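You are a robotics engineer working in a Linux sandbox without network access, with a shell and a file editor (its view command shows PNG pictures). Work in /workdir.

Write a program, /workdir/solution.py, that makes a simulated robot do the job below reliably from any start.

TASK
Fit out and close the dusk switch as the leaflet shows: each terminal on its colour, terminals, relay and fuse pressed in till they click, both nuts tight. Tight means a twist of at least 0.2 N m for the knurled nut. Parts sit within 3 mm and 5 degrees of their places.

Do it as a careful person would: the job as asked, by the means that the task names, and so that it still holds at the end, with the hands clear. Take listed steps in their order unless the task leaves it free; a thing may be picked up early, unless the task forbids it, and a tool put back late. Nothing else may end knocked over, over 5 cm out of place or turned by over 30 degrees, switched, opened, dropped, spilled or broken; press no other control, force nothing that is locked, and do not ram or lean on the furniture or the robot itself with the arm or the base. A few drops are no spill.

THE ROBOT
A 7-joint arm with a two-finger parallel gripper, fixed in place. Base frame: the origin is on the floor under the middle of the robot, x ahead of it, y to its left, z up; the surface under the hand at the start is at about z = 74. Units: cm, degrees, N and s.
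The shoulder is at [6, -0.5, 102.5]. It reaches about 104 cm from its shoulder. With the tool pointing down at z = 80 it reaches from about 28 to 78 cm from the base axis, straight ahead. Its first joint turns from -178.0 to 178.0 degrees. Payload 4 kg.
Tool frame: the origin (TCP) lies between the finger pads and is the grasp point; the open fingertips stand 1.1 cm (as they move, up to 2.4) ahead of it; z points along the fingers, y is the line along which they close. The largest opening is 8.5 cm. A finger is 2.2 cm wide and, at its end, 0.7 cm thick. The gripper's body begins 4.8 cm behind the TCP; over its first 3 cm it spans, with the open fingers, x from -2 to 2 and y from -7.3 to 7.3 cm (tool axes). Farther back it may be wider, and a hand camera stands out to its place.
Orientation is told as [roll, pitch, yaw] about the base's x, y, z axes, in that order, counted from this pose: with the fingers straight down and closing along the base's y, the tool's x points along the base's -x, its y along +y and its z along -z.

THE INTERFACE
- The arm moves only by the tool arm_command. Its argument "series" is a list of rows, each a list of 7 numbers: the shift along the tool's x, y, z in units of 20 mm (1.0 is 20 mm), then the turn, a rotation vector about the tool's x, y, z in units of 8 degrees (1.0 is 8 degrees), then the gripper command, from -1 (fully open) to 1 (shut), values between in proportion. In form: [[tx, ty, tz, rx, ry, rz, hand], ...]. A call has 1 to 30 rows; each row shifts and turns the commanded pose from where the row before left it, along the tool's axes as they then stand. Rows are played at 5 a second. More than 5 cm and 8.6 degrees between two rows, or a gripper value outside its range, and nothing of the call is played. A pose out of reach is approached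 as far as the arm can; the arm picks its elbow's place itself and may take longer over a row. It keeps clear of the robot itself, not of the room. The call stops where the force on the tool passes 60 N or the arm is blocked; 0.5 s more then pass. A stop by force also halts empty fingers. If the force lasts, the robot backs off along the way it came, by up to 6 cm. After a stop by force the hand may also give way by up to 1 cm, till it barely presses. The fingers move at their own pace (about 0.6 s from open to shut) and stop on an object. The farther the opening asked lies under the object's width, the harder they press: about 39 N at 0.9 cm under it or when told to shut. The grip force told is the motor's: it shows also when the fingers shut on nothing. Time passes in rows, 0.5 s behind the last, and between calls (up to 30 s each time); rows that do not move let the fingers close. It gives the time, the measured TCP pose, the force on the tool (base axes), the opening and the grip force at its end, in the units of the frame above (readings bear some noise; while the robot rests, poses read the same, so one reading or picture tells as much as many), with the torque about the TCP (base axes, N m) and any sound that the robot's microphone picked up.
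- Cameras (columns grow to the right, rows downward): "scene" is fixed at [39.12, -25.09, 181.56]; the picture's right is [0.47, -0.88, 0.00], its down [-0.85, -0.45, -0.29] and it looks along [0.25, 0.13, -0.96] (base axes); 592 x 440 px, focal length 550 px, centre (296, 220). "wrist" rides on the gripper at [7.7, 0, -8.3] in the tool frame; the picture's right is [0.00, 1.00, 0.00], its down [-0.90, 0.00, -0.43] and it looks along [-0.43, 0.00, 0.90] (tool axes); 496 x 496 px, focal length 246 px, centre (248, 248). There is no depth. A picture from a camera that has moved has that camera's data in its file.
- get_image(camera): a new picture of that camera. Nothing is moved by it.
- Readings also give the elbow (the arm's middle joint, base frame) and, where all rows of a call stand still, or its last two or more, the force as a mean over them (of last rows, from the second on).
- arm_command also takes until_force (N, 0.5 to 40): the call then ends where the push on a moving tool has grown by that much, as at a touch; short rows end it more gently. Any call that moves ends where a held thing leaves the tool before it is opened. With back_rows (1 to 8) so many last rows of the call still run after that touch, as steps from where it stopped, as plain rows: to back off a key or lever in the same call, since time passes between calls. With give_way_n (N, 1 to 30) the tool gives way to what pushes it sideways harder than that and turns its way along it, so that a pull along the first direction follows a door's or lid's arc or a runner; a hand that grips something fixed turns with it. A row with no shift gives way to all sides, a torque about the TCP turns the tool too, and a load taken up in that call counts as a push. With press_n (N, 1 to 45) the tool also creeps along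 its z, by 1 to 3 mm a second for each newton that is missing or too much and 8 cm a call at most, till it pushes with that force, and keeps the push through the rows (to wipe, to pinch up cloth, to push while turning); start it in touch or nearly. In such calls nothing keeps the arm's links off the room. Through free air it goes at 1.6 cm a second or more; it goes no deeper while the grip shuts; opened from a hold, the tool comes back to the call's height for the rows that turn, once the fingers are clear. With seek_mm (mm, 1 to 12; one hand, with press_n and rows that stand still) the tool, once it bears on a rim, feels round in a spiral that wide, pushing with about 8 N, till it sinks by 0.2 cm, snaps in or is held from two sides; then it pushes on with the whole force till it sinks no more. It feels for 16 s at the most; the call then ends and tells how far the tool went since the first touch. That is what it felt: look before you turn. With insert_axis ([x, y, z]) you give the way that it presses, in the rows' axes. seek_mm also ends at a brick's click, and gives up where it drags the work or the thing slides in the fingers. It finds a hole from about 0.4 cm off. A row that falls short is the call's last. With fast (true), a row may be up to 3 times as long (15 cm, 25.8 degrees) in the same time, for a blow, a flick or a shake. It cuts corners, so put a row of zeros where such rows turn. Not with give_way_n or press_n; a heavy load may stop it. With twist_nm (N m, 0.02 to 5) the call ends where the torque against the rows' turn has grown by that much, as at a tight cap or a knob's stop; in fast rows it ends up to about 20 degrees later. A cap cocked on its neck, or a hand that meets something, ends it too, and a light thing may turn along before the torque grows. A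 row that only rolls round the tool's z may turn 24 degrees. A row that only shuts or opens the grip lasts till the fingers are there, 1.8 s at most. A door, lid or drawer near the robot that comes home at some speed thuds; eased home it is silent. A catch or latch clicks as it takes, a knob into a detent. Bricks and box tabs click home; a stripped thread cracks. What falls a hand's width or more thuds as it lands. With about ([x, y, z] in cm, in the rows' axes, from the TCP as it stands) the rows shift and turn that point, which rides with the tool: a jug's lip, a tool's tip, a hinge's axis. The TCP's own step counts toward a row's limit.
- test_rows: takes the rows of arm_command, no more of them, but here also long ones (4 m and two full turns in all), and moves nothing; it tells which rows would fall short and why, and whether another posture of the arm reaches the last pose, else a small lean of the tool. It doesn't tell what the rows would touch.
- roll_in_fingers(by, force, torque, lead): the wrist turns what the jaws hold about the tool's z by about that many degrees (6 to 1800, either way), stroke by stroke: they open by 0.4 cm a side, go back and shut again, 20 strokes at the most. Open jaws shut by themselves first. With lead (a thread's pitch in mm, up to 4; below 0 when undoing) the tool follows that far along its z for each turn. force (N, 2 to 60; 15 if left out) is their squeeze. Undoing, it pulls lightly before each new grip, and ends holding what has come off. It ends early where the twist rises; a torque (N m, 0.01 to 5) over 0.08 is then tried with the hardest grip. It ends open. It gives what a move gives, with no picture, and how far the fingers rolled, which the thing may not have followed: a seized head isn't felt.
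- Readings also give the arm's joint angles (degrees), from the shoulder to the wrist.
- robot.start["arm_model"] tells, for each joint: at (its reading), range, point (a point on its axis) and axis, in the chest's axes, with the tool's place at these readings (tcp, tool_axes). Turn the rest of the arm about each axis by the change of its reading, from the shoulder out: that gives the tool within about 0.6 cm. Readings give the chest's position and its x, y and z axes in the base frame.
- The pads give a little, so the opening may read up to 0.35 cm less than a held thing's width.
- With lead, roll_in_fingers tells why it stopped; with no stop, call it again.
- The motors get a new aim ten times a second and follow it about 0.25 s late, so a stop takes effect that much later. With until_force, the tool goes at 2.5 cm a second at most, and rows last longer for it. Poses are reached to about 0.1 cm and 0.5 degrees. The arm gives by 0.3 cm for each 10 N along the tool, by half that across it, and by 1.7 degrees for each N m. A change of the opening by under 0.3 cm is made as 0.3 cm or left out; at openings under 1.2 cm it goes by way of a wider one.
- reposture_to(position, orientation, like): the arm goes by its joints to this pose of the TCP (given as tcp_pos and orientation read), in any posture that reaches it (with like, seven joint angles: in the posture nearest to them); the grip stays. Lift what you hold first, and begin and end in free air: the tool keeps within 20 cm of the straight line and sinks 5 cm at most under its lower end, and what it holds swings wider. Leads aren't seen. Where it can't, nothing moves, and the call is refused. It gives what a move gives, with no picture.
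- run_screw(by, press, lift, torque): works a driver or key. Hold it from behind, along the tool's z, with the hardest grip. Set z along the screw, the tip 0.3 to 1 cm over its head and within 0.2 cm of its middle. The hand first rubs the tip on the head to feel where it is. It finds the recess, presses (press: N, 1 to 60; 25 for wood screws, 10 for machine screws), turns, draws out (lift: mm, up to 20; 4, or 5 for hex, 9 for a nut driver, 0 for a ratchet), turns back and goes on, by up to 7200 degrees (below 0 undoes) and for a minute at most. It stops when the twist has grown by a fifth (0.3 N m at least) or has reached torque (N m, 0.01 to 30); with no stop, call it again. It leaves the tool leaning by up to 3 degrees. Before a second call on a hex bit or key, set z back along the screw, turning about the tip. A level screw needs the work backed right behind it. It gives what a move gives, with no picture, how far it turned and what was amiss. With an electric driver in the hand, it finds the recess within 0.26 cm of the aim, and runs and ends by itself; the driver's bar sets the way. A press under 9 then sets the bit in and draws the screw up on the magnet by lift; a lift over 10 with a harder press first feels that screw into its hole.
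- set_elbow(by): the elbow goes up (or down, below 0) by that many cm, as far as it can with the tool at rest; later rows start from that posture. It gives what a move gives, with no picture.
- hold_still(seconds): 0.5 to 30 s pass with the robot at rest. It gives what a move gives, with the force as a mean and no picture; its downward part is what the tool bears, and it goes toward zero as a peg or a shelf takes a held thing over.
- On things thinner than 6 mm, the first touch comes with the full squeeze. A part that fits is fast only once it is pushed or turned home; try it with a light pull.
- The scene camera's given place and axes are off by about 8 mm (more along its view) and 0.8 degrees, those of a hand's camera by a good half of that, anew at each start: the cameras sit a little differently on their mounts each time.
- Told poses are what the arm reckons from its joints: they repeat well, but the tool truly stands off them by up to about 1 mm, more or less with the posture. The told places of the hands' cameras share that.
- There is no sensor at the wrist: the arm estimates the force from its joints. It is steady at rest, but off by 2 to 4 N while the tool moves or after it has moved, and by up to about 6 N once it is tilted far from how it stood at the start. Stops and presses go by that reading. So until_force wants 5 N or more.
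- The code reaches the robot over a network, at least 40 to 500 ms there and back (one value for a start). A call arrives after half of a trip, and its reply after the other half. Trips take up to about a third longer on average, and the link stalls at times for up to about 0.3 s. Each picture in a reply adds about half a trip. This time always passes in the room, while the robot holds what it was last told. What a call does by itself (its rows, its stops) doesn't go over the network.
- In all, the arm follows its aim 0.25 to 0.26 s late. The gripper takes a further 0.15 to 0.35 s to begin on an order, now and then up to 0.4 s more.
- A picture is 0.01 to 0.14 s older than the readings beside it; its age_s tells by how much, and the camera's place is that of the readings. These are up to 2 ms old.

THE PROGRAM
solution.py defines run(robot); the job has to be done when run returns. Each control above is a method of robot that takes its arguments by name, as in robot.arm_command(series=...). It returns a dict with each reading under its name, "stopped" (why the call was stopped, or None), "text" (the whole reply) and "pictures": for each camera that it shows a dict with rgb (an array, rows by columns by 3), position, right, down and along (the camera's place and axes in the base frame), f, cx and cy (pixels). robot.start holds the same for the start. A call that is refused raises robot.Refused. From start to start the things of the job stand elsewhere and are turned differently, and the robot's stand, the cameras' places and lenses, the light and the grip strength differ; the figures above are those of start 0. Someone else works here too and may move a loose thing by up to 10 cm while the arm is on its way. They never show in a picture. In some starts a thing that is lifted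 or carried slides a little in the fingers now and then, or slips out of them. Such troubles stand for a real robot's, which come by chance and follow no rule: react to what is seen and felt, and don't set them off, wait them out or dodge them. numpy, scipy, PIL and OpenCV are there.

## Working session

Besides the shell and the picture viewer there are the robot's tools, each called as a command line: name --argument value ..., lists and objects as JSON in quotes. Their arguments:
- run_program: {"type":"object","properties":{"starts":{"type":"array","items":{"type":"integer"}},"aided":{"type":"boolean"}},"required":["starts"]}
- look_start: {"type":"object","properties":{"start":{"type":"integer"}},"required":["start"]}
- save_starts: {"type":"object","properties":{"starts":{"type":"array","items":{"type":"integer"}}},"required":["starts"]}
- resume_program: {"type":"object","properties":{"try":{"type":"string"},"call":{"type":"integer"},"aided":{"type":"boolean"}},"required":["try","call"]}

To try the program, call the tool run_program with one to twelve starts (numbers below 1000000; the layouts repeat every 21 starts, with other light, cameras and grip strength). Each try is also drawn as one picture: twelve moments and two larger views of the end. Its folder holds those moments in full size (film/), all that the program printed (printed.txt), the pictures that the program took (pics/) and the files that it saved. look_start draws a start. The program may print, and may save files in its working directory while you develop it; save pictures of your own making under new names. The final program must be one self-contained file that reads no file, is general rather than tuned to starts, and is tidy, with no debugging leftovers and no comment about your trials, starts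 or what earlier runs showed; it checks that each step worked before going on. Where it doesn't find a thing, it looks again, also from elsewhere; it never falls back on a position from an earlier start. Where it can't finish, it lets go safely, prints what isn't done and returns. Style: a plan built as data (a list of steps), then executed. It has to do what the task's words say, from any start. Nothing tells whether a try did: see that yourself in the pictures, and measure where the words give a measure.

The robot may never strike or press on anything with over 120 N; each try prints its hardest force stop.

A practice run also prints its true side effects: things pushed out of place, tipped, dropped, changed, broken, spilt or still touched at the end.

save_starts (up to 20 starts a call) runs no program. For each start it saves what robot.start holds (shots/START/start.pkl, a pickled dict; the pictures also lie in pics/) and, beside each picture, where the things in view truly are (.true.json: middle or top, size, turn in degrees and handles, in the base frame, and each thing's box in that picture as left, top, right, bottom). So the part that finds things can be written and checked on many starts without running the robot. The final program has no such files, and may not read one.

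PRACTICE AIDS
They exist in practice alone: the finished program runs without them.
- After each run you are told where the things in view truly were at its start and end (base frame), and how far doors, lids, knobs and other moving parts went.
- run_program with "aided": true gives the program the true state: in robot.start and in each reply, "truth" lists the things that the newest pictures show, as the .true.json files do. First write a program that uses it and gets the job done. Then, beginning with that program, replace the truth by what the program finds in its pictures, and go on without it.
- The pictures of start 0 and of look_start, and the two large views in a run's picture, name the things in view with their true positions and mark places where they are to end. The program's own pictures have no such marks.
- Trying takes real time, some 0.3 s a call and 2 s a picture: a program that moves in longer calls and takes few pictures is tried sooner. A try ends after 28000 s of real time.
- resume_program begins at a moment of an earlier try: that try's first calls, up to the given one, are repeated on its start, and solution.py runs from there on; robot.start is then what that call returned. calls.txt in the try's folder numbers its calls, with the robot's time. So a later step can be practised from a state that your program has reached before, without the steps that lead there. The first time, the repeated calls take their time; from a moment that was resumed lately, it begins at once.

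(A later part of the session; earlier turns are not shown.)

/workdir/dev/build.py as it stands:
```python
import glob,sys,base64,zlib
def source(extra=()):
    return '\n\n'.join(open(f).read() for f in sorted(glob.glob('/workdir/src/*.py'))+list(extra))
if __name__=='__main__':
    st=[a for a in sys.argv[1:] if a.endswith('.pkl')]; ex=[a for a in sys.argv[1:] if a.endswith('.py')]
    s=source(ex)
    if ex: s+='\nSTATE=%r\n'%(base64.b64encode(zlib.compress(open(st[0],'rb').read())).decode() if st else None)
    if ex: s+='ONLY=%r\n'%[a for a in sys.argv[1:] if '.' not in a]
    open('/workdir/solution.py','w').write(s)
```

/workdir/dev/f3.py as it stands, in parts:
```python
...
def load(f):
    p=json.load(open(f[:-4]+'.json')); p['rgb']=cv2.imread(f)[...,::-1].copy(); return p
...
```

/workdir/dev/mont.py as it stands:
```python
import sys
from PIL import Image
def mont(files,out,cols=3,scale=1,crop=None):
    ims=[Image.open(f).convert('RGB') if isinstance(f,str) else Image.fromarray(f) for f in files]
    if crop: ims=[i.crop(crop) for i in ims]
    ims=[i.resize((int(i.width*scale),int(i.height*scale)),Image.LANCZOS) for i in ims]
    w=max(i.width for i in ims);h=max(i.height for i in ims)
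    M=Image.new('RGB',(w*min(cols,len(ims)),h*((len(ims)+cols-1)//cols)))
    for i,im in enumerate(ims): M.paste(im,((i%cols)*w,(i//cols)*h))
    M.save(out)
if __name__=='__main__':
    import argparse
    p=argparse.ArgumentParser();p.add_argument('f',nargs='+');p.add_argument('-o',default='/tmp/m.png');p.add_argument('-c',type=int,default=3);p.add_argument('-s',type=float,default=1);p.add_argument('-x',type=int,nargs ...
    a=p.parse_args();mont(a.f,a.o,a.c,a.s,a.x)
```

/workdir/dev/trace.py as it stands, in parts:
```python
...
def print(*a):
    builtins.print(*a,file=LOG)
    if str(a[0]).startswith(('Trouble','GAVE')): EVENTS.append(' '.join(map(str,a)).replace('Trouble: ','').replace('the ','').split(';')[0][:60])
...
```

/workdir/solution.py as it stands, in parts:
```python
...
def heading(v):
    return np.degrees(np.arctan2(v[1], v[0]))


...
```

run_program --starts '[107,108,109,110,111,112,113,114,115,116,117,125]'

```text
start 107: the program ran to its end; ended at 3205 s after 1260 calls; force stops 0; side effects: none; picture: runs/045_start107/film.png
truly, at the start (base frame, cm): dusk switch case middle [66.8, -7.7, 78.0], turned 33.0 degrees; slide-in grommet middle [70.2, -22.1, 74.6], turned -97.0 degrees; slide-in grommet middle [68.0, -30.6, 75.9], turned 153.0 degrees; sensor lid middle [67.7, -45.0, 77.6], turned 117.0 degrees; rail terminal middle [75.6, 26.4, 75.5], turned 31.0 degrees; rail terminal middle [49.9, 12.7, 75.5], turned 90.0 degrees; rail terminal middle [73.4, 9.9, 75.5], turned -15.0 degrees; plug-in relay middle [73.8, 19.7, 76.0], turned 117.0 degrees; plug-in fuse middle [63.9, 18.9, 75.3], turned -173.0 degrees; knurled nut middle [59.0, -30.5, 75.6], turned -72.0 degrees; knurled nut middle [49.5, -22.5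, 74.9], turned 138.0 degrees; electrics board middle [63.0, 17.6, 75.0], turned -93.0 degrees; dusk switch leaflet middle [90.4, 2.6, 87.3], turned -87.0 degrees
truly, at the end (base frame, cm): dusk switch case middle [66.8, -7.7, 78.0], turned 33.0 degrees; slide-in grommet middle [61.1, -11.4, 77.0], turned -147.0 degrees; sensor lid middle [66.8, -7.7, 80.7], turned 32.0 degrees; knurled nut middle [63.8, -3.0, 81.5], turned -73.0 degrees; knurled nut middle [69.8, -12.4, 81.5], turned 163.0 degrees; closing board middle [63.3, -33.9, 74.4], turned -97.0 degrees
Trouble: the arm didn't arrive: the held thing left the tool; the commanded pose is now the measured one
Trouble: the arm didn't arrive: the held thing left the tool; the commanded pose is now the measured one
The dusk switch is fitted out and closed.

start 108: the program ran to its end; ended at 3383 s after 1387 calls; force stops 0; side effects: none; picture: runs/045_start108/film.png
truly, at the start (base frame, cm): dusk switch case middle [63.3, -15.4, 78.0], turned -172.0 degrees; slide-in grommet middle [56.9, -32.0, 75.9], turned -47.0 degrees; slide-in grommet middle [65.4, -26.0, 75.2], turned 180.0 degrees; sensor lid middle [63.2, -49.8, 77.6], turned -141.0 degrees; rail terminal middle [76.4, 6.4, 75.5], turned -152.0 degrees; rail terminal middle [69.0, 20.2, 75.5], turned 75.0 degrees; rail terminal middle [57.3, 3.2, 75.5], turned -145.0 degrees; plug-in relay middle [79.7, 11.4, 76.0], turned -3.0 degrees; plug-in fuse middle [61.6, -1.1, 75.3], turned -173.0 degrees; knurled nut middle [81.4, -27.1, 75.1], turned -32.0 degrees; knurled nut middle [54.7, -27.0, 75.1], turned -178.0 degrees; closing board middle [69.0, -39.0, 74.4], turned -90.0 degrees
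truly, at the end (base frame, cm): dusk switch case middle [63.3, -15.4, 78.0], turned -172.0 degrees; slide-in grommet middle [56.6, -16.3, 77.0], turned 8.0 degrees; sensor lid middle [63.3, -15.4, 80.7], turned 8.0 degrees; knurled nut middle [62.5, -9.8, 81.5], turned 66.0 degrees; knurled nut middle [64.1, -20.9, 81.5], turned 99.0 degrees
Trouble: the arm didn't arrive: the held thing left the tool; the commanded pose is now the measured one
Trouble: the arm didn't arrive: the held thing left the tool; the commanded pose is now the measured one
The dusk switch is fitted out and closed.

start 109: the program ran to its end; ended at 2900 s after 1271 calls; force stops 0; side effects: none; picture: runs/045_start109/film.png
truly, at the start (base frame, cm): dusk switch case middle [56.6, -1.7, 78.0], turned 91.0 degrees; slide-in grommet middle [51.7, -26.3, 75.9], turned 121.0 degrees; slide-in grommet middle [58.2, -23.8, 75.9], turned -74.0 degrees; sensor lid middle [68.7, -36.4, 77.6], turned -4.0 degrees; rail terminal middle [68.0, 11.0, 75.5], turned -81.0 degrees; rail terminal middle [78.6, 22.2, 75.4], turned -2.0 degrees; rail terminal middle [64.4, 11.8, 75.5], turned -36.0 degrees; plug-in relay middle [74.8, 30.9, 76.0], turned -24.0 degrees; plug-in fuse middle [71.1, 33.1, 74.4], turned -104.0 degrees; knurled nut middle [68.8, -21.5, 75.6], turned -82.0 degrees; knurled nut middle [52.8, -17.1, 75.1], turned -8.0 degrees; electrics board middle [64.1, 20.5, 75.0], turned -92.0 degrees
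truly, at the end (base frame, cm): dusk switch case middle [56.6, -1.7, 78.0], turned 91.0 degrees; sensor lid middle [56.6, -1.7, 80.7], turned 91.0 degrees; knurled nut middle [62.2, -1.6, 81.5], turned -40.0 degrees; knurled nut middle [51.0, -1.8, 81.5], turned -51.0 degrees; closing board middle [64.7, -29.2, 74.4], turned -91.0 degrees
The dusk switch is fitted out and closed.

start 110: the program ran to its end; ended at 3214 s after 1433 calls; force stops 0; side effects: none; picture: runs/045_start110/film.png
truly, at the start (base frame, cm): dusk switch case middle [61.9, -4.6, 78.0], turned -148.0 degrees; slide-in grommet middle [69.9, -22.2, 75.9], turned -146.0 degrees; slide-in grommet middle [55.9, -26.5, 75.9], turned 93.0 degrees; sensor lid middle [80.1, -33.9, 77.6], turned 86.0 degrees; rail terminal middle [66.2, 11.6, 75.3], turned -70.0 degrees; rail terminal middle [78.7, 31.5, 75.5], turned 18.0 degrees; rail terminal middle [61.3, 19.0, 75.5], turned 23.0 degrees; plug-in relay middle [79.6, 13.9, 75.3], turned -86.0 degrees; plug-in fuse middle [64.9, 24.4, 75.3], turned 94.0 degrees; knurled nut middle [59.7, -40.8, 75.2], turned -165.0 degrees; knurled nut middle [54.2, -32.6, 75.1], turned -56.0 degrees; closing board middle [69.0, -29.0, 74.4], turned -90.0 degrees
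truly, at the end (base frame, cm): dusk switch case middle [61.9, -4.7, 78.0], turned -149.0 degrees; slide-in grommet middle [56.1, -8.2, 77.0], turned -149.0 degrees; sensor lid middle [62.0, -4.7, 80.7], turned -149.0 degrees; knurled nut middle [59.0, 0.1, 81.5], turned -123.0 degrees; knurled nut middle [64.8, -9.5, 81.5], turned -40.0 degrees; closing board middle [69.0, -29.0, 74.4], turned -90.0 degrees
Trouble: the arm didn't arrive: the held thing left the tool; the commanded pose is now the measured one
Trouble: the fuse isn't held as it should be
Trouble: the lid isn't held as it should be
Trouble: the first nut isn't in its place
Trouble: the arm didn't arrive: the held thing left the tool; the commanded pose is now the measured one
The dusk switch is fitted out and closed.

start 111: the program ran to its end; ended at 2936 s after 1300 calls; force stops 0; side effects: none; picture: runs/045_start111/film.png
truly, at the start (base frame, cm): dusk switch case middle [61.1, -3.7, 78.0], turned 8.0 degrees; slide-in grommet middle [53.6, -21.2, 75.9], turned 153.0 degrees; slide-in grommet middle [42.5, -34.4, 74.6], turned 93.0 degrees; sensor lid middle [59.3, -35.0, 77.6], turned -84.0 degrees; rail terminal middle [71.9, 24.3, 75.3], turned 2.0 degrees; rail terminal middle [54.4, 23.5, 75.5], turned -56.0 degrees; rail terminal middle [47.2, 12.2, 75.5], turned 128.0 degrees; plug-in relay middle [57.0, 29.3, 76.0], turned 32.0 degrees; plug-in fuse middle [55.3, 14.2, 75.3], turned -4.0 degrees; knurled nut middle [68.8, -18.3, 75.6], turned -88.0 degrees; knurled nut middle [46.1, -22.3, 75.6], turned -139.0 degrees; closing board middle [58.8, -29.5, 74.4], turned -88.0 degrees; dusk switch leaflet middle [85.9, -10.9, 87.3], turned -91.0 degrees
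truly, at the end (base frame, cm): dusk switch case middle [61.1, -3.7, 78.0], turned 7.0 degrees; slide-in grommet middle [54.4, -4.6, 77.0], turned -172.0 degrees; sensor lid middle [61.1, -3.8, 80.7], turned 7.0 degrees; knurled nut middle [61.8, -9.3, 81.5], turned -45.0 degrees; knurled nut middle [60.4, 1.8, 81.5], turned 151.0 degrees; closing board middle [58.8, -29.5, 74.4], turned -88.0 degrees; electrics board middle [57.3, 21.1, 75.0], turned -88.0 degrees
Trouble: the arm didn't arrive: the held thing left the tool; the commanded pose is now the measured one
Trouble: the arm didn't arrive: the held thing left the tool; the commanded pose is now the measured one
Trouble: the arm stopped on its way: stopped in row 4: the held thing left the tool; the commanded pose is now the measured one
The dusk switch is fitted out and closed.

start 112: the program ran to its end; ended at 2477 s after 1083 calls; force stops 0; side effects: none; picture: runs/045_start112/film.png
truly, at the start (base frame, cm): dusk switch case middle [59.8, -4.8, 78.0], turned 167.0 degrees; slide-in grommet middle [63.6, -40.8, 75.9], turned 37.0 degrees; slide-in grommet middle [44.7, -24.7, 75.9], turned 150.0 degrees; sensor lid middle [63.1, -31.0, 77.6], turned -86.0 degrees; rail terminal middle [46.6, 13.6, 75.5], turned 178.0 degrees; rail terminal middle [54.8, 10.3, 75.5], turned -90.0 degrees; rail terminal middle [51.2, 11.1, 75.5], turned -132.0 degrees; plug-in relay middle [58.1, 16.0, 76.0], turned -170.0 degrees; plug-in fuse middle [66.9, 25.6, 75.3], turned -165.0 degrees; knurled nut middle [57.9, -19.6, 75.2], turned 155.0 degrees; knurled nut middle [45.9, -38.9, 75.6], turned -169.0 degrees; electrics board middle [58.6, 21.3, 75.0], turned -88.0 degrees
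truly, at the end (base frame, cm): dusk switch case middle [59.8, -4.9, 78.0], turned 167.0 degrees; slide-in grommet middle [53.2, -3.4, 77.0], turned 167.0 degrees; sensor lid middle [59.7, -4.9, 80.7], turned -13.0 degrees; knurled nut middle [61.0, 0.6, 81.5], turned -152.0 degrees; knurled nut middle [58.5, -10.3, 81.5], turned 120.0 degrees; closing board middle [58.6, -31.3, 74.4], turned -86.0 degrees
The dusk switch is fitted out and closed.

start 113: the program ran to its end; ended at 3054 s after 1329 calls; force stops 0; side effects: none; picture: runs/045_start113/film.png
truly, at the start (base frame, cm): dusk switch case middle [63.2, 0.2, 78.0], turned 158.0 degrees; slide-in grommet middle [51.8, -31.2, 75.9], turned 178.0 degrees; slide-in grommet middle [68.6, -12.8, 75.4], turned 1.0 degrees; sensor lid middle [68.3, -29.7, 77.6], turned 82.0 degrees; rail terminal middle [59.2, 35.1, 75.5], turned 1.0 degrees; rail terminal middle [70.7, 35.1, 75.5], turned 76.0 degrees; rail terminal middle [75.6, 29.1, 75.3], turned -5.0 degrees; plug-in relay middle [71.0, 30.0, 76.0], turned 9.0 degrees; plug-in fuse middle [72.3, 18.7, 75.3], turned -44.0 degrees; knurled nut middle [57.9, -28.6, 75.6], turned -176.0 degrees; knurled nut middle [50.8, -26.5, 75.6], turned -146.0 degrees; closing board middle [64.6, -25.1, 74.4], turned -89.0 degrees; electrics board middle [60.8, 29.6, 75.0], turned -95.0 degrees
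truly, at the end (base frame, cm): dusk switch case middle [63.2, 0.2, 78.0], turned 158.0 degrees; slide-in grommet middle [56.9, 2.7, 77.0], turned -23.0 degrees; sensor lid middle [63.2, 0.2, 80.7], turned 158.0 degrees; knurled nut middle [65.3, 5.4, 81.5], turned 165.0 degrees; knurled nut middle [61.1, -5.0, 81.5], turned 11.0 degrees; closing board middle [64.6, -25.1, 74.4], turned -89.0 degrees
Trouble: the arm didn't arrive: the held thing left the tool; the commanded pose is now the measured one
Trouble: the first nut isn't held as it should be
The dusk switch is fitted out and closed.

start 114: the program ran to its end; ended at 2597 s after 1215 calls; force stops 0; side effects: none; picture: runs/045_start114/film.png
truly, at the start (base frame, cm): dusk switch case middle [63.9, -13.3, 78.0], turned -36.0 degrees; slide-in grommet middle [63.7, -37.4, 75.9], turned -161.0 degrees; slide-in grommet middle [55.6, -38.9, 75.9], turned -155.0 degrees; sensor lid middle [75.4, -39.3, 77.6], turned 3.0 degrees; rail terminal middle [62.7, 22.9, 75.2], turned 90.0 degrees; rail terminal middle [78.1, 2.3, 75.5], turned -78.0 degrees; rail terminal middle [75.1, 18.7, 75.5], turned -91.0 degrees; plug-in relay middle [82.6, 16.8, 76.0], turned 173.0 degrees; plug-in fuse middle [55.7, 7.9, 75.3], turned -132.0 degrees; knurled nut middle [62.3, -44.8, 75.6], turned -72.0 degrees; knurled nut middle [67.3, -28.2, 75.6], turned 81.0 degrees
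truly, at the end (base frame, cm): dusk switch case middle [63.9, -13.3, 78.0], turned -36.0 degrees; slide-in grommet middle [58.4, -9.3, 77.0], turned 144.0 degrees; sensor lid middle [63.8, -13.3, 80.7], turned -36.0 degrees; knurled nut middle [67.1, -8.7, 81.5], turned -49.0 degrees; knurled nut middle [60.6, -17.8, 81.5], turned 121.0 degrees
The dusk switch is fitted out and closed.

start 115: the program ran to its end; ended at 2747 s after 1159 calls; force stops 0; side effects: none; picture: runs/045_start115/film.png
truly, at the start (base frame, cm): dusk switch case middle [51.9, -13.1, 78.0], turned 10.0 degrees; slide-in grommet middle [52.5, -46.9, 75.9], turned 33.0 degrees; slide-in grommet middle [43.8, -38.3, 74.6], turned 44.0 degrees; sensor lid middle [62.6, -35.3, 77.6], turned 82.0 degrees; rail terminal middle [58.1, 1.1, 75.5], turned -10.0 degrees; rail terminal middle [71.0, 3.5, 75.5], turned -41.0 degrees; rail terminal middle [50.7, -1.5, 75.1], turned -93.0 degrees; plug-in relay middle [45.8, 1.4, 76.0], turned -59.0 degrees; plug-in fuse middle [66.1, 0.7, 75.3], turned 74.0 degrees; knurled nut middle [46.9, -30.0, 75.6], turned -45.0 degrees; knurled nut middle [44.3, -42.3, 75.1], turned 107.0 degrees; electrics board middle [58.9, 10.3, 75.0], turned -93.0 degrees; dusk switch leaflet middle [85.9, -7.4, 87.3], turned -91.0 degrees
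truly, at the end (base frame, cm): dusk switch case middle [51.9, -13.2, 78.0], turned 10.0 degrees; slide-in grommet middle [45.2, -14.3, 77.0], turned 10.0 degrees; sensor lid middle [51.9, -13.2, 80.7], turned -171.0 degrees; knurled nut middle [52.8, -18.7, 81.5], turned -48.0 degrees; knurled nut middle [50.9, -7.6, 81.5], turned 34.0 degrees; closing board middle [59.4, -39.3, 74.4], turned -93.0 degrees; electrics board middle [58.8, 10.3, 75.0], turned -93.0 degrees
The dusk switch is fitted out and closed.

start 116: the program ran to its end; ended at 2847 s after 1036 calls; force stops 0; side effects: none; picture: runs/045_start116/film.png
truly, at the start (base frame, cm): dusk switch case middle [56.1, -13.5, 78.0], turned 69.0 degrees; slide-in grommet middle [69.5, -30.6, 75.9], turned 22.0 degrees; slide-in grommet middle [66.9, -38.2, 75.9], turned 172.0 degrees; sensor lid middle [62.5, -50.7, 77.6], turned 90.0 degrees; rail terminal middle [54.3, 18.1, 75.5], turned 162.0 degrees; rail terminal middle [60.2, 16.5, 75.5], turned 119.0 degrees; rail terminal middle [62.8, 22.6, 75.5], turned 69.0 degrees; plug-in relay middle [58.4, 8.8, 76.0], turned 29.0 degrees; plug-in fuse middle [44.8, 1.2, 75.3], turned 175.0 degrees; knurled nut middle [55.5, -34.1, 75.6], turned -45.0 degrees; knurled nut middle [45.2, -45.2, 75.6], turned -68.0 degrees; closing board middle [59.3, -40.2, 74.4], turned -92.0 degrees; dusk switch leaflet middle [86.0, -10.6, 87.3], turned -92.0 degrees
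truly, at the end (base frame, cm): dusk switch case middle [56.1, -13.5, 78.0], turned 69.0 degrees; sensor lid middle [56.1, -13.5, 80.7], turned 69.0 degrees; knurled nut middle [61.4, -15.5, 81.5], turned 54.0 degrees; knurled nut middle [50.9, -11.5, 81.5], turned -123.0 degrees; closing board middle [59.3, -40.2, 74.4], turned -92.0 degrees; electrics board middle [54.2, 14.0, 75.0], turned -73.0 degrees
The dusk switch is fitted out and closed.

start 117: the program ran to its end; ended at 2747 s after 1027 calls; force stops 0; side effects: none; picture: runs/045_start117/film.png
truly, at the start (base frame, cm): dusk switch case middle [66.1, -18.8, 78.0], turned -67.0 degrees; slide-in grommet middle [63.6, -41.5, 75.9], turned 23.0 degrees; slide-in grommet middle [62.5, -34.2, 75.9], turned -143.0 degrees; sensor lid middle [75.6, -42.9, 77.6], turned 93.0 degrees; rail terminal middle [58.6, -0.9, 75.5], turned -83.0 degrees; rail terminal middle [83.6, 7.9, 75.1], turned -12.0 degrees; rail terminal middle [54.7, -3.4, 75.5], turned 177.0 degrees; plug-in relay middle [76.7, 11.4, 76.0], turned -5.0 degrees; plug-in fuse middle [73.6, 6.2, 75.3], turned 166.0 degrees; knurled nut middle [56.9, -35.0, 75.6], turned -40.0 degrees; knurled nut middle [55.6, -44.1, 75.6], turned -77.0 degrees; electrics board middle [68.3, 6.4, 75.0], turned -91.0 degrees; closing board middle [68.4, -44.0, 74.4], turned -94.0 degrees
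truly, at the end (base frame, cm): dusk switch case middle [66.1, -18.7, 78.0], turned -67.0 degrees; slide-in grommet middle [63.3, -12.5, 77.0], turned -67.0 degrees; sensor lid middle [66.1, -18.8, 80.7], turned -67.0 degrees; knurled nut middle [60.9, -21.0, 81.5], turned -48.0 degrees; knurled nut middle [71.2, -16.5, 81.5], turned -134.0 degrees
The dusk switch is fitted out and closed.

start 125: the program ran to its end; ended at 3122 s after 1163 calls; force stops 0; side effects: none; picture: runs/045_start125/film.png
truly, at the start (base frame, cm): dusk switch case middle [57.2, -14.0, 78.0], turned -116.0 degrees; slide-in grommet middle [62.3, -35.3, 75.9], turned -45.0 degrees; slide-in grommet middle [49.5, -45.4, 75.9], turned -37.0 degrees; sensor lid middle [74.8, -46.3, 77.6], turned 175.0 degrees; rail terminal middle [74.7, 17.7, 75.5], turned 82.0 degrees; rail terminal middle [61.5, 22.3, 75.5], turned 86.0 degrees; rail terminal middle [61.6, 17.6, 75.5], turned -76.0 degrees; plug-in relay middle [53.1, 2.7, 76.0], turned 75.0 degrees; plug-in fuse middle [57.9, 0.9, 75.3], turned -165.0 degrees; knurled nut middle [51.1, -39.8, 75.6], turned -161.0 degrees; knurled nut middle [60.6, -50.5, 75.6], turned -138.0 degrees; electrics board middle [64.0, 11.7, 75.0], turned -86.0 degrees
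truly, at the end (base frame, cm): dusk switch case middle [57.1, -14.0, 78.0], turned -116.0 degrees; sensor lid middle [57.1, -14.0, 80.7], turned -116.0 degrees; knurled nut middle [52.1, -11.6, 81.5], turned -155.0 degrees; knurled nut middle [62.2, -16.4, 81.5], turned -131.0 degrees; closing board middle [62.9, -42.0, 74.4], turned -85.0 degrees
The dusk switch is fitted out and closed.
```

```bash
cd /workdir/dev; cat inside.py; python3 inside.py 045; python3 - <<'E'
import json,glob
for f in glob.glob('/workdir/shots/11/**/*.true.json',recursive=True)+sorted(glob.glob('/workdir/runs/045_start116/**/*.true.json',recursive=True))[:2]:
    d=json.load(open(f)); d=d if isinstance(d,list) else d.get('things',d)
    print(f,[ {k:x[k] for k in x if k in('name','centre','yaw','middle','turn')} for x in d if 'board' in x['name']])
E
```

```text
"""inside.py RUNPREFIX : last steep picture of the open case of each try, turned into the case's frame"""
from env import *
ims=[]
for d in sorted(glob.glob(f'../runs/{sys.argv[1]}_start*'),key=lambda d:int(d.split('start')[1])):
    F=sorted(glob.glob(d+'/pics/*wrist.png'),key=lambda f:int(os.path.basename(f).split('_')[0]))[1:]
    J=[json.load(open(f[:-4]+'.json')) for f in F]; p0=np.array(J[4]['position'])
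    cam=Camera(); v=[pic(f,cam,8.5) for f in F[:6]]; cam.balance(v[:1],GRID_POINTS[20:130:3, ::3].reshape(-1, 3) + TABLE * Z)
    gs=[flat_pose(x,y,TABLE,a+q) for x,y,a in find_rectangles(top_view(v[:1],'pale',TABLE+1.5),(17,13.6)) for q in (0,90,180,270)]
    T=best_fit(CASE,gs,v[:1])[1]; T=fit_from_all_sides(CASE,[T@h for h in HALF_TURNS],v[2:],[],True)
    out=[]
    for j0 in (4,3):
        p0=np.array(J[j0]['position']); best=None
        for f,j in zip(F,J):
            if np.linalg.norm(p0-j['position'])<1.5:
                w=pic(f,cam,4)
                if w.tint('blue')[tuple(np.round(w.pixels(apply(T,(*RELAY_XY,5.4)))).astype(int)[::-1]+3)]>0 or (sample(w.tint('blue'),w.pixels(apply(T,np.array([(3+a,1.5+b,5.5) for a in (-.9,.9) for b in (-.7,.7)])))[None])>0).sum()>1: best=w
        if best is None: out.append(np.zeros((220,330,3),'u1')); continue
        u,vv=np.meshgrid(np.linspace(-9,9,330),np.linspace(6,-6,220)); im=np.clip(sample(best.rgb,best.pixels(apply(T,np.dstack([u,vv,0*u+3]))),cv2.INTER_CUBIC),0,255).astype('u1'); out.append(im)
    im=np.hstack(out); cv2.putText(im,d.split('_')[-1],(2,14),0,.55,(255,0,255),2); ims.append(im)
mont(ims,'/tmp/m.png',2)
/workdir/shots/11/pics/000_wrist.true.json [{'name': 'closing board', 'centre': [59.3, -40.2, 74.4], 'yaw': -92.0}]
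/workdir/shots/11/pics/000_scene.true.json [{'name': 'closing board', 'centre': [59.3, -40.2, 74.4], 'yaw': -92.0}]
```

View /tmp/m.png

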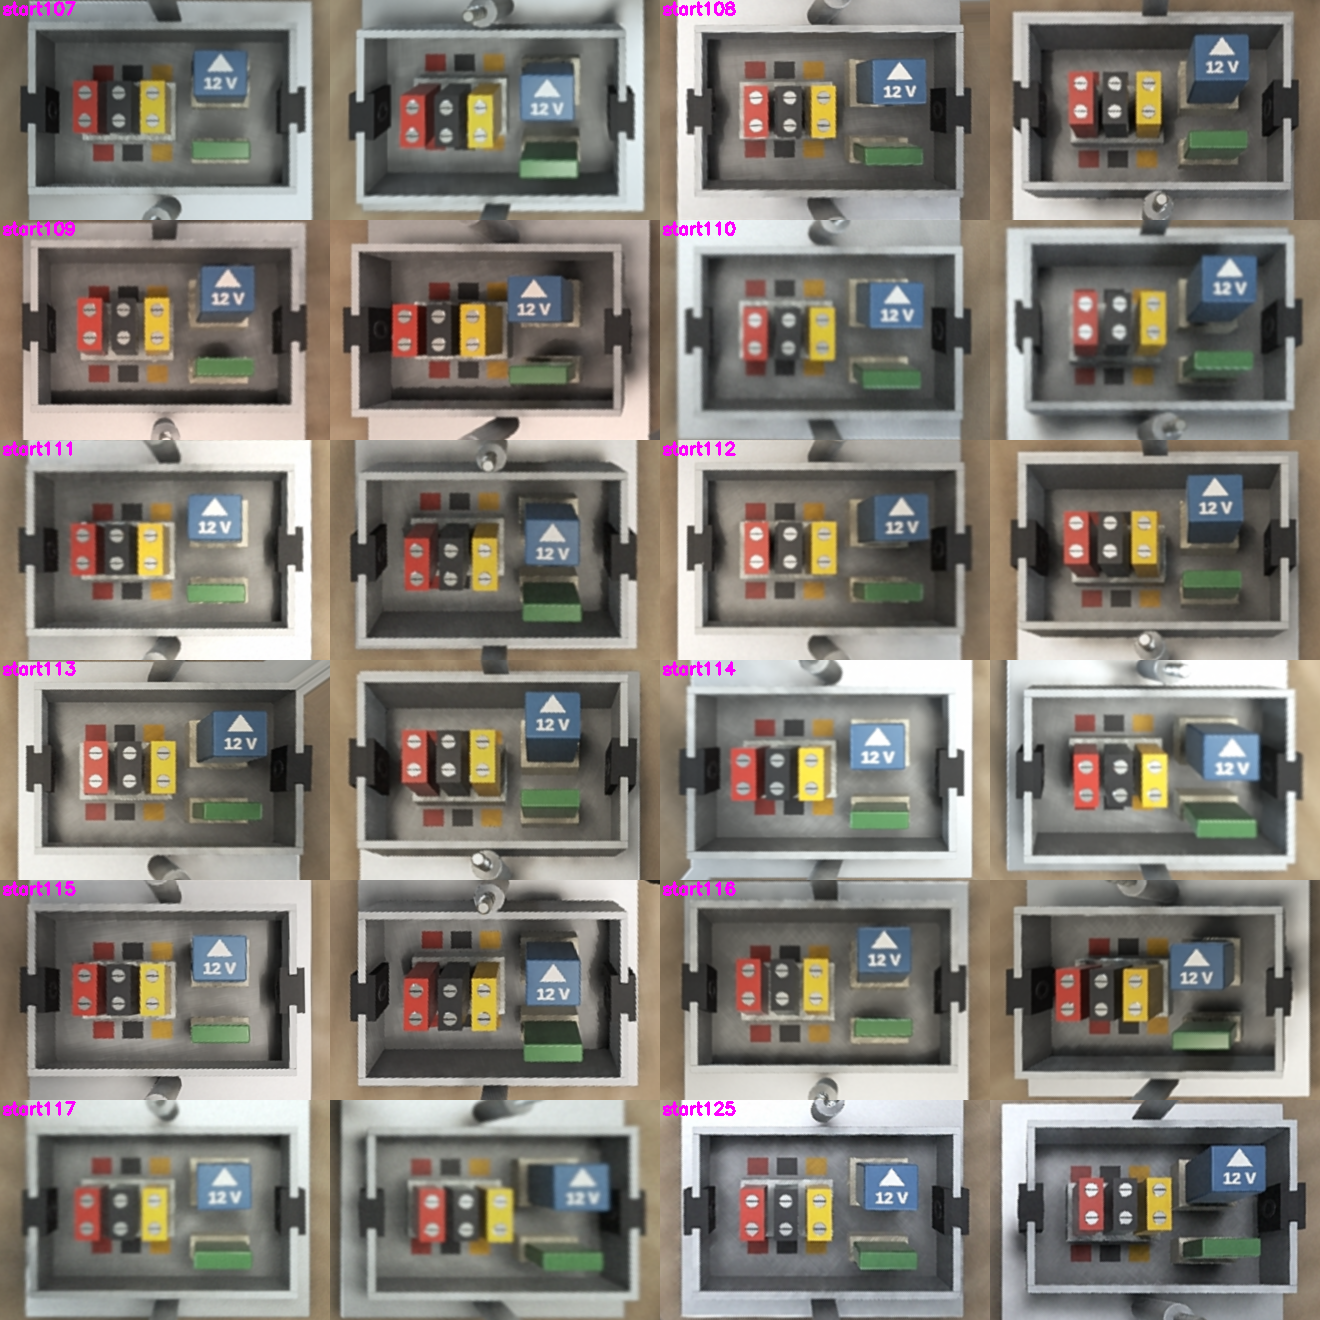

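```bash
cd /workdir; cp solution.py /tmp/solution_045.py; cd dev; python3 - <<'E'
from env import *
for s in (11,53,74):
    for d in sorted(glob.glob(f'../runs/*_start{s}'))[-1:]:
        f=sorted(glob.glob(d+'/state_*.pkl'),key=lambda f:int(f.split('_')[-1][:-4]))
        if f:
            T=pickle.load(open(f[0],'rb'))['world']['electrics board']; print(d,T[:3,3],heading(T[:3,0]))
E
```

```text
../runs/026_start11 [54.19 13.93 74.  ] -73.68204078733191
../runs/027_start53 [54.27 13.94 74.  ] -73.26439121897475
../runs/029_start74 [54.19 13.96 74.  ] -73.5883207044107
```

run_program --starts '[118,119,120,121,122,123,124,126,127]'

```text
start 118: the program ran to its end; ended at 2389 s after 1026 calls; force stops 0; side effects: none; picture: runs/046_start118/film.png
truly, at the start (base frame, cm): dusk switch case middle [63.3, 0.2, 78.0], turned 42.0 degrees; slide-in grommet middle [69.5, -17.1, 75.9], turned -36.0 degrees; slide-in grommet middle [61.0, -20.4, 75.9], turned -149.0 degrees; sensor lid middle [62.9, -32.2, 77.6], turned -179.0 degrees; rail terminal middle [52.9, 14.4, 75.3], turned -92.0 degrees; rail terminal middle [74.6, 30.5, 75.5], turned -21.0 degrees; rail terminal middle [49.2, 15.8, 75.5], turned -102.0 degrees; plug-in relay middle [65.9, 25.5, 76.0], turned 20.0 degrees; plug-in fuse middle [73.8, 20.6, 75.3], turned 83.0 degrees; knurled nut middle [50.0, -31.7, 75.6], turned -23.0 degrees; knurled nut middle [49.7, -21.4, 75.6], turned 163.0 degrees; electrics board middle [61.1, 25.8, 75.0], turned -92.0 degrees
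truly, at the end (base frame, cm): dusk switch case middle [63.3, 0.2, 78.0], turned 42.0 degrees; slide-in grommet middle [58.2, -4.3, 77.0], turned -138.0 degrees; sensor lid middle [63.3, 0.3, 80.7], turned -138.0 degrees; knurled nut middle [59.5, 4.4, 81.5], turned -14.0 degrees; knurled nut middle [67.0, -3.9, 81.5], turned -163.0 degrees; closing board middle [61.7, -27.5, 74.4], turned -88.0 degrees
The dusk switch is fitted out and closed.

start 119: the program ran to its end; ended at 2925 s after 1319 calls; force stops 0; side effects: none; picture: runs/046_start119/film.png
truly, at the start (base frame, cm): dusk switch case middle [66.2, -16.6, 78.0], turned -11.0 degrees; slide-in grommet middle [50.6, -35.9, 75.9], turned 119.0 degrees; slide-in grommet middle [70.5, -30.7, 75.2], turned -170.0 degrees; sensor lid middle [70.2, -53.2, 77.6], turned -51.0 degrees; rail terminal middle [59.7, -3.8, 75.5], turned -108.0 degrees; rail terminal middle [74.6, 4.4, 75.5], turned 166.0 degrees; rail terminal middle [73.0, 15.9, 75.5], turned 78.0 degrees; plug-in relay middle [65.7, -2.3, 76.0], turned 130.0 degrees; plug-in fuse middle [62.5, 7.1, 75.3], turned -140.0 degrees; knurled nut middle [77.1, -38.2, 75.6], turned -133.0 degrees; knurled nut middle [49.1, -44.0, 75.1], turned 71.0 degrees; electrics board middle [64.0, 6.1, 75.0], turned -90.0 degrees
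truly, at the end (base frame, cm): dusk switch case middle [66.1, -16.6, 78.0], turned -12.0 degrees; slide-in grommet middle [59.5, -15.3, 77.0], turned 169.0 degrees; sensor lid middle [66.2, -16.7, 80.7], turned -12.0 degrees; knurled nut middle [65.0, -22.1, 81.5], turned -26.0 degrees; knurled nut middle [67.3, -11.2, 81.5], turned 21.0 degrees; electrics board middle [64.0, 6.1, 75.0], turned -90.0 degrees
The dusk switch is fitted out and closed.

start 120: the program ran to its end; ended at 2361 s after 1074 calls; force stops 0; side effects: none; picture: runs/046_start120/film.png
truly, at the start (base frame, cm): dusk switch case middle [67.9, -5.9, 78.0], turned -22.0 degrees; slide-in grommet middle [49.7, -37.3, 75.9], turned 165.0 degrees; slide-in grommet middle [50.5, -22.1, 75.0], turned 90.0 degrees; sensor lid middle [69.9, -43.8, 77.6], turned 140.0 degrees; rail terminal middle [77.6, 9.8, 75.5], turned 12.0 degrees; rail terminal middle [62.8, 28.1, 75.1], turned 102.0 degrees; rail terminal middle [52.7, 5.7, 75.5], turned -74.0 degrees; plug-in relay middle [58.3, 6.4, 76.0], turned 170.0 degrees; plug-in fuse middle [77.0, 14.6, 75.3], turned -58.0 degrees; knurled nut middle [74.0, -26.4, 75.6], turned -47.0 degrees; knurled nut middle [58.7, -25.5, 75.6], turned 148.0 degrees; electrics board middle [64.0, 16.0, 75.0], turned -90.0 degrees
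truly, at the end (base frame, cm): dusk switch case middle [67.9, -5.9, 78.0], turned -22.0 degrees; slide-in grommet middle [61.6, -3.3, 77.0], turned 158.0 degrees; sensor lid middle [67.9, -5.9, 80.7], turned -22.0 degrees; knurled nut middle [65.8, -11.1, 81.5], turned 38.0 degrees; knurled nut middle [70.0, -0.7, 81.5], turned 80.0 degrees; closing board middle [62.3, -35.2, 74.4], turned -94.0 degrees; electrics board middle [64.0, 16.0, 75.0], turned -90.0 degrees
The dusk switch is fitted out and closed.

start 121: the program ran to its end; ended at 2552 s after 1144 calls; force stops 0; side effects: none; picture: runs/046_start121/film.png
truly, at the start (base frame, cm): dusk switch case middle [61.5, -13.6, 78.0], turned -94.0 degrees; slide-in grommet middle [54.9, -52.2, 75.2], turned -4.0 degrees; slide-in grommet middle [43.0, -31.0, 74.6], turned 136.0 degrees; sensor lid middle [61.6, -32.8, 77.6], turned 165.0 degrees; rail terminal middle [63.3, 2.3, 75.4], turned -85.0 degrees; rail terminal middle [45.0, 9.2, 75.5], turned -37.0 degrees; rail terminal middle [70.3, 7.3, 75.5], turned -5.0 degrees; plug-in relay middle [57.5, 19.0, 76.0], turned 135.0 degrees; plug-in fuse middle [58.0, 8.1, 75.3], turned -60.0 degrees; knurled nut middle [67.4, -47.9, 75.6], turned -11.0 degrees; knurled nut middle [46.8, -47.6, 75.6], turned 89.0 degrees; electrics board middle [56.5, 13.1, 75.0], turned -85.0 degrees
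truly, at the end (base frame, cm): dusk switch case middle [61.5, -13.6, 78.0], turned -94.0 degrees; slide-in grommet middle [61.1, -20.3, 77.0], turned 86.0 degrees; sensor lid middle [61.5, -13.6, 80.7], turned 87.0 degrees; knurled nut middle [67.1, -13.9, 81.5], turned -45.0 degrees; knurled nut middle [55.9, -13.2, 81.5], turned 156.0 degrees; closing board middle [59.0, -39.0, 74.4], turned -90.0 degrees; electrics board middle [56.7, 12.7, 75.0], turned -85.0 degrees
The dusk switch is fitted out and closed.

start 122: the program ran to its end; ended at 2894 s after 1157 calls; force stops 0; side effects: none; picture: runs/046_start122/film.png
truly, at the start (base frame, cm): dusk switch case middle [55.6, -7.5, 78.0], turned 25.0 degrees; slide-in grommet middle [43.2, -36.3, 74.6], turned -98.0 degrees; slide-in grommet middle [52.8, -23.3, 75.9], turned -114.0 degrees; sensor lid middle [63.9, -31.7, 77.6], turned 77.0 degrees; rail terminal middle [55.6, 27.6, 75.5], turned 107.0 degrees; rail terminal middle [58.7, 13.4, 75.5], turned 22.0 degrees; rail terminal middle [62.2, 27.5, 75.5], turned -147.0 degrees; plug-in relay middle [68.6, 25.9, 76.0], turned 104.0 degrees; plug-in fuse middle [67.4, 10.8, 75.3], turned 168.0 degrees; knurled nut middle [65.5, -44.4, 75.6], turned 8.0 degrees; knurled nut middle [49.0, -30.2, 75.6], turned -148.0 degrees; electrics board middle [58.6, 18.4, 75.0], turned -84.0 degrees
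truly, at the end (base frame, cm): dusk switch case middle [55.6, -7.5, 78.0], turned 25.0 degrees; slide-in grommet middle [49.4, -10.3, 77.0], turned -155.0 degrees; sensor lid middle [55.7, -7.5, 80.7], turned -155.0 degrees; knurled nut middle [53.2, -2.4, 81.5], turned -2.0 degrees; knurled nut middle [57.9, -12.6, 81.5], turned -146.0 degrees; closing board middle [59.0, -34.0, 74.4], turned -90.0 degrees
The dusk switch is fitted out and closed.

start 123: the program ran to its end; ended at 2654 s after 1266 calls; force stops 0; side effects: none; picture: runs/046_start123/film.png
truly, at the start (base frame, cm): dusk switch case middle [57.6, -4.7, 78.0], turned 7.0 degrees; slide-in grommet middle [45.1, -28.3, 75.9], turned 141.0 degrees; slide-in grommet middle [70.3, -25.6, 75.9], turned 99.0 degrees; sensor lid middle [66.7, -36.4, 77.6], turned -97.0 degrees; rail terminal middle [68.3, 20.1, 75.5], turned -8.0 degrees; rail terminal middle [55.9, 16.8, 75.5], turned 141.0 degrees; rail terminal middle [55.4, 24.5, 75.5], turned 131.0 degrees; plug-in relay middle [59.8, 31.8, 76.0], turned 37.0 degrees; plug-in fuse middle [64.3, 20.3, 75.3], turned 22.0 degrees; knurled nut middle [57.3, -21.7, 75.6], turned -44.0 degrees; knurled nut middle [63.0, -17.5, 75.1], turned 20.0 degrees; electrics board middle [56.8, 21.3, 75.0], turned -107.0 degrees; closing board middle [59.0, -29.7, 74.4], turned -87.0 degrees; dusk switch leaflet middle [85.1, 1.3, 87.3], turned -90.0 degrees
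truly, at the end (base frame, cm): dusk switch case middle [57.7, -4.7, 78.0], turned 7.0 degrees; slide-in grommet middle [50.9, -5.5, 77.0], turned -174.0 degrees; sensor lid middle [57.6, -4.7, 80.7], turned 7.0 degrees; knurled nut middle [58.4, -10.2, 81.5], turned 22.0 degrees; knurled nut middle [57.0, 0.9, 81.5], turned -24.0 degrees; closing board middle [59.0, -29.7, 74.4], turned -87.0 degrees
Trouble: the arm didn't arrive: the held thing left the tool; the commanded pose is now the measured one
Trouble: the first nut isn't held as it should be
The dusk switch is fitted out and closed.

start 124: the program ran to its end; ended at 3044 s after 1191 calls; force stops 0; side effects: none; picture: runs/046_start124/film.png
truly, at the start (base frame, cm): dusk switch case middle [59.2, -32.4, 78.0], turned -105.0 degrees; slide-in grommet middle [60.4, -53.6, 75.9], turned 82.0 degrees; slide-in grommet middle [49.4, -51.1, 75.9], turned -50.0 degrees; sensor lid middle [67.2, -67.1, 77.6], turned 69.0 degrees; rail terminal middle [72.5, -4.4, 75.5], turned -178.0 degrees; rail terminal middle [65.4, -9.8, 75.5], turned -166.0 degrees; rail terminal middle [49.6, -19.1, 74.6], turned -37.0 degrees; plug-in relay middle [65.2, -1.7, 76.0], turned 148.0 degrees; plug-in fuse middle [76.2, 0.2, 75.3], turned 168.0 degrees; knurled nut middle [73.9, -48.2, 75.6], turned -2.0 degrees; knurled nut middle [57.9, -48.1, 75.6], turned 34.0 degrees; electrics board middle [63.5, -8.2, 75.0], turned -97.0 degrees; closing board middle [61.9, -57.1, 74.4], turned -89.0 degrees
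truly, at the end (base frame, cm): dusk switch case middle [59.2, -32.4, 78.0], turned -105.0 degrees; slide-in grommet middle [57.4, -38.9, 77.0], turned 74.0 degrees; slide-in grommet middle [61.0, -25.9, 77.0], turned -105.0 degrees; sensor lid middle [59.3, -32.4, 80.7], turned 75.0 degrees; knurled nut middle [64.6, -33.8, 81.5], turned -74.0 degrees; knurled nut middle [53.8, -30.9, 81.5], turned 27.0 degrees; electrics board middle [63.5, -8.2, 75.0], turned -97.0 degrees
The dusk switch is fitted out and closed.

start 126: the program ran to its end; ended at 2743 s after 1182 calls; force stops 0; side effects: none; picture: runs/046_start126/film.png
truly, at the start (base frame, cm): dusk switch case middle [59.5, -12.5, 78.0], turned -118.0 degrees; slide-in grommet middle [62.0, -26.2, 75.2], turned -175.0 degrees; slide-in grommet middle [72.8, -29.3, 75.9], turned -15.0 degrees; sensor lid middle [72.8, -45.7, 77.6], turned 102.0 degrees; rail terminal middle [63.9, 22.9, 75.2], turned 89.0 degrees; rail terminal middle [73.4, 11.9, 75.5], turned -27.0 degrees; rail terminal middle [72.1, 7.4, 75.5], turned 88.0 degrees; plug-in relay middle [64.3, 17.7, 76.0], turned 46.0 degrees; plug-in fuse middle [58.7, 12.3, 76.5], turned -91.0 degrees; knurled nut middle [49.1, -28.7, 75.1], turned -100.0 degrees; knurled nut middle [58.5, -33.9, 75.6], turned 85.0 degrees
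truly, at the end (base frame, cm): dusk switch case middle [59.5, -12.5, 78.0], turned -118.0 degrees; slide-in grommet middle [62.6, -6.5, 77.0], turned -118.0 degrees; sensor lid middle [59.5, -12.5, 80.7], turned 62.0 degrees; knurled nut middle [64.4, -15.1, 81.5], turned 3.0 degrees; knurled nut middle [54.5, -9.9, 81.5], turned 63.0 degrees; closing board middle [64.0, -39.0, 74.4], turned -90.0 degrees; electrics board middle [63.3, 11.0, 75.0], turned -91.0 degrees
Trouble: the arm didn't arrive: the held thing left the tool; the commanded pose is now the measured one
The dusk switch is fitted out and closed.

start 127: the program ran to its end; ended at 2657 s after 1159 calls; force stops 0; side effects: none; picture: runs/046_start127/film.png
truly, at the start (base frame, cm): dusk switch case middle [65.9, -2.8, 78.0], turned -158.0 degrees; slide-in grommet middle [59.7, -37.8, 75.9], turned 39.0 degrees; slide-in grommet middle [57.3, -30.8, 75.9], turned 141.0 degrees; sensor lid middle [70.6, -27.7, 77.6], turned -94.0 degrees; rail terminal middle [64.3, 31.6, 75.5], turned 37.0 degrees; rail terminal middle [64.1, 12.8, 75.5], turned 168.0 degrees; rail terminal middle [47.6, 19.0, 74.6], turned 140.0 degrees; plug-in relay middle [48.1, 10.9, 75.5], turned 160.0 degrees; plug-in fuse middle [73.3, 29.8, 75.3], turned -150.0 degrees; knurled nut middle [65.9, -39.7, 75.1], turned 177.0 degrees; knurled nut middle [50.7, -32.4, 75.6], turned 6.0 degrees; closing board middle [63.7, -27.7, 74.4], turned -90.0 degrees
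truly, at the end (base frame, cm): dusk switch case middle [65.9, -2.8, 78.0], turned -158.0 degrees; slide-in grommet middle [59.6, -5.3, 77.0], turned 21.0 degrees; sensor lid middle [65.9, -2.7, 80.7], turned 22.0 degrees; knurled nut middle [63.8, 2.4, 81.5], turned -145.0 degrees; knurled nut middle [68.0, -8.0, 81.5], turned -41.0 degrees; closing board middle [63.7, -27.7, 74.4], turned -90.0 degrees
Trouble: the second nut isn't where it was
The dusk switch is fitted out and closed.
```

```bash
cd /workdir/dev; python3 inside.py 046; cd ..; cmp solution.py /tmp/solution_045.py && cmp solution.py runs/046_start127/solution.py && echo same; head -14 solution.py; grep -nE "open\(|pickle|imwrite|truth|TODO|print\(" solution.py; grep -c Trouble runs/04[56]_*/printed.txt | grep -v ':0'; ls
```

```text
same
"""Fits out and closes the dusk switch: terminals, relay, fuse, grommets, lid and nuts, in the leaflet's order."""
import contextlib
import functools
import itertools
from dataclasses import dataclass
from operator import itemgetter

import cv2
import numpy as np
from scipy import ndimage
from scipy.spatial import ConvexHull
from scipy.spatial.transform import Rotation


2212:                print(f'Trouble: {trouble}')
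2247:    print('Not fitted: ' + ', '.join(undone) if undone else 'The dusk switch is fitted out and closed.')
runs/045_start107/printed.txt:2
runs/045_start108/printed.txt:2
runs/045_start110/printed.txt:5
runs/045_start111/printed.txt:3
runs/045_start113/printed.txt:2
runs/046_start123/printed.txt:2
runs/046_start126/printed.txt:1
runs/046_start127/printed.txt:1
dev
pics
runs
shots
solution.py
src
start0
```

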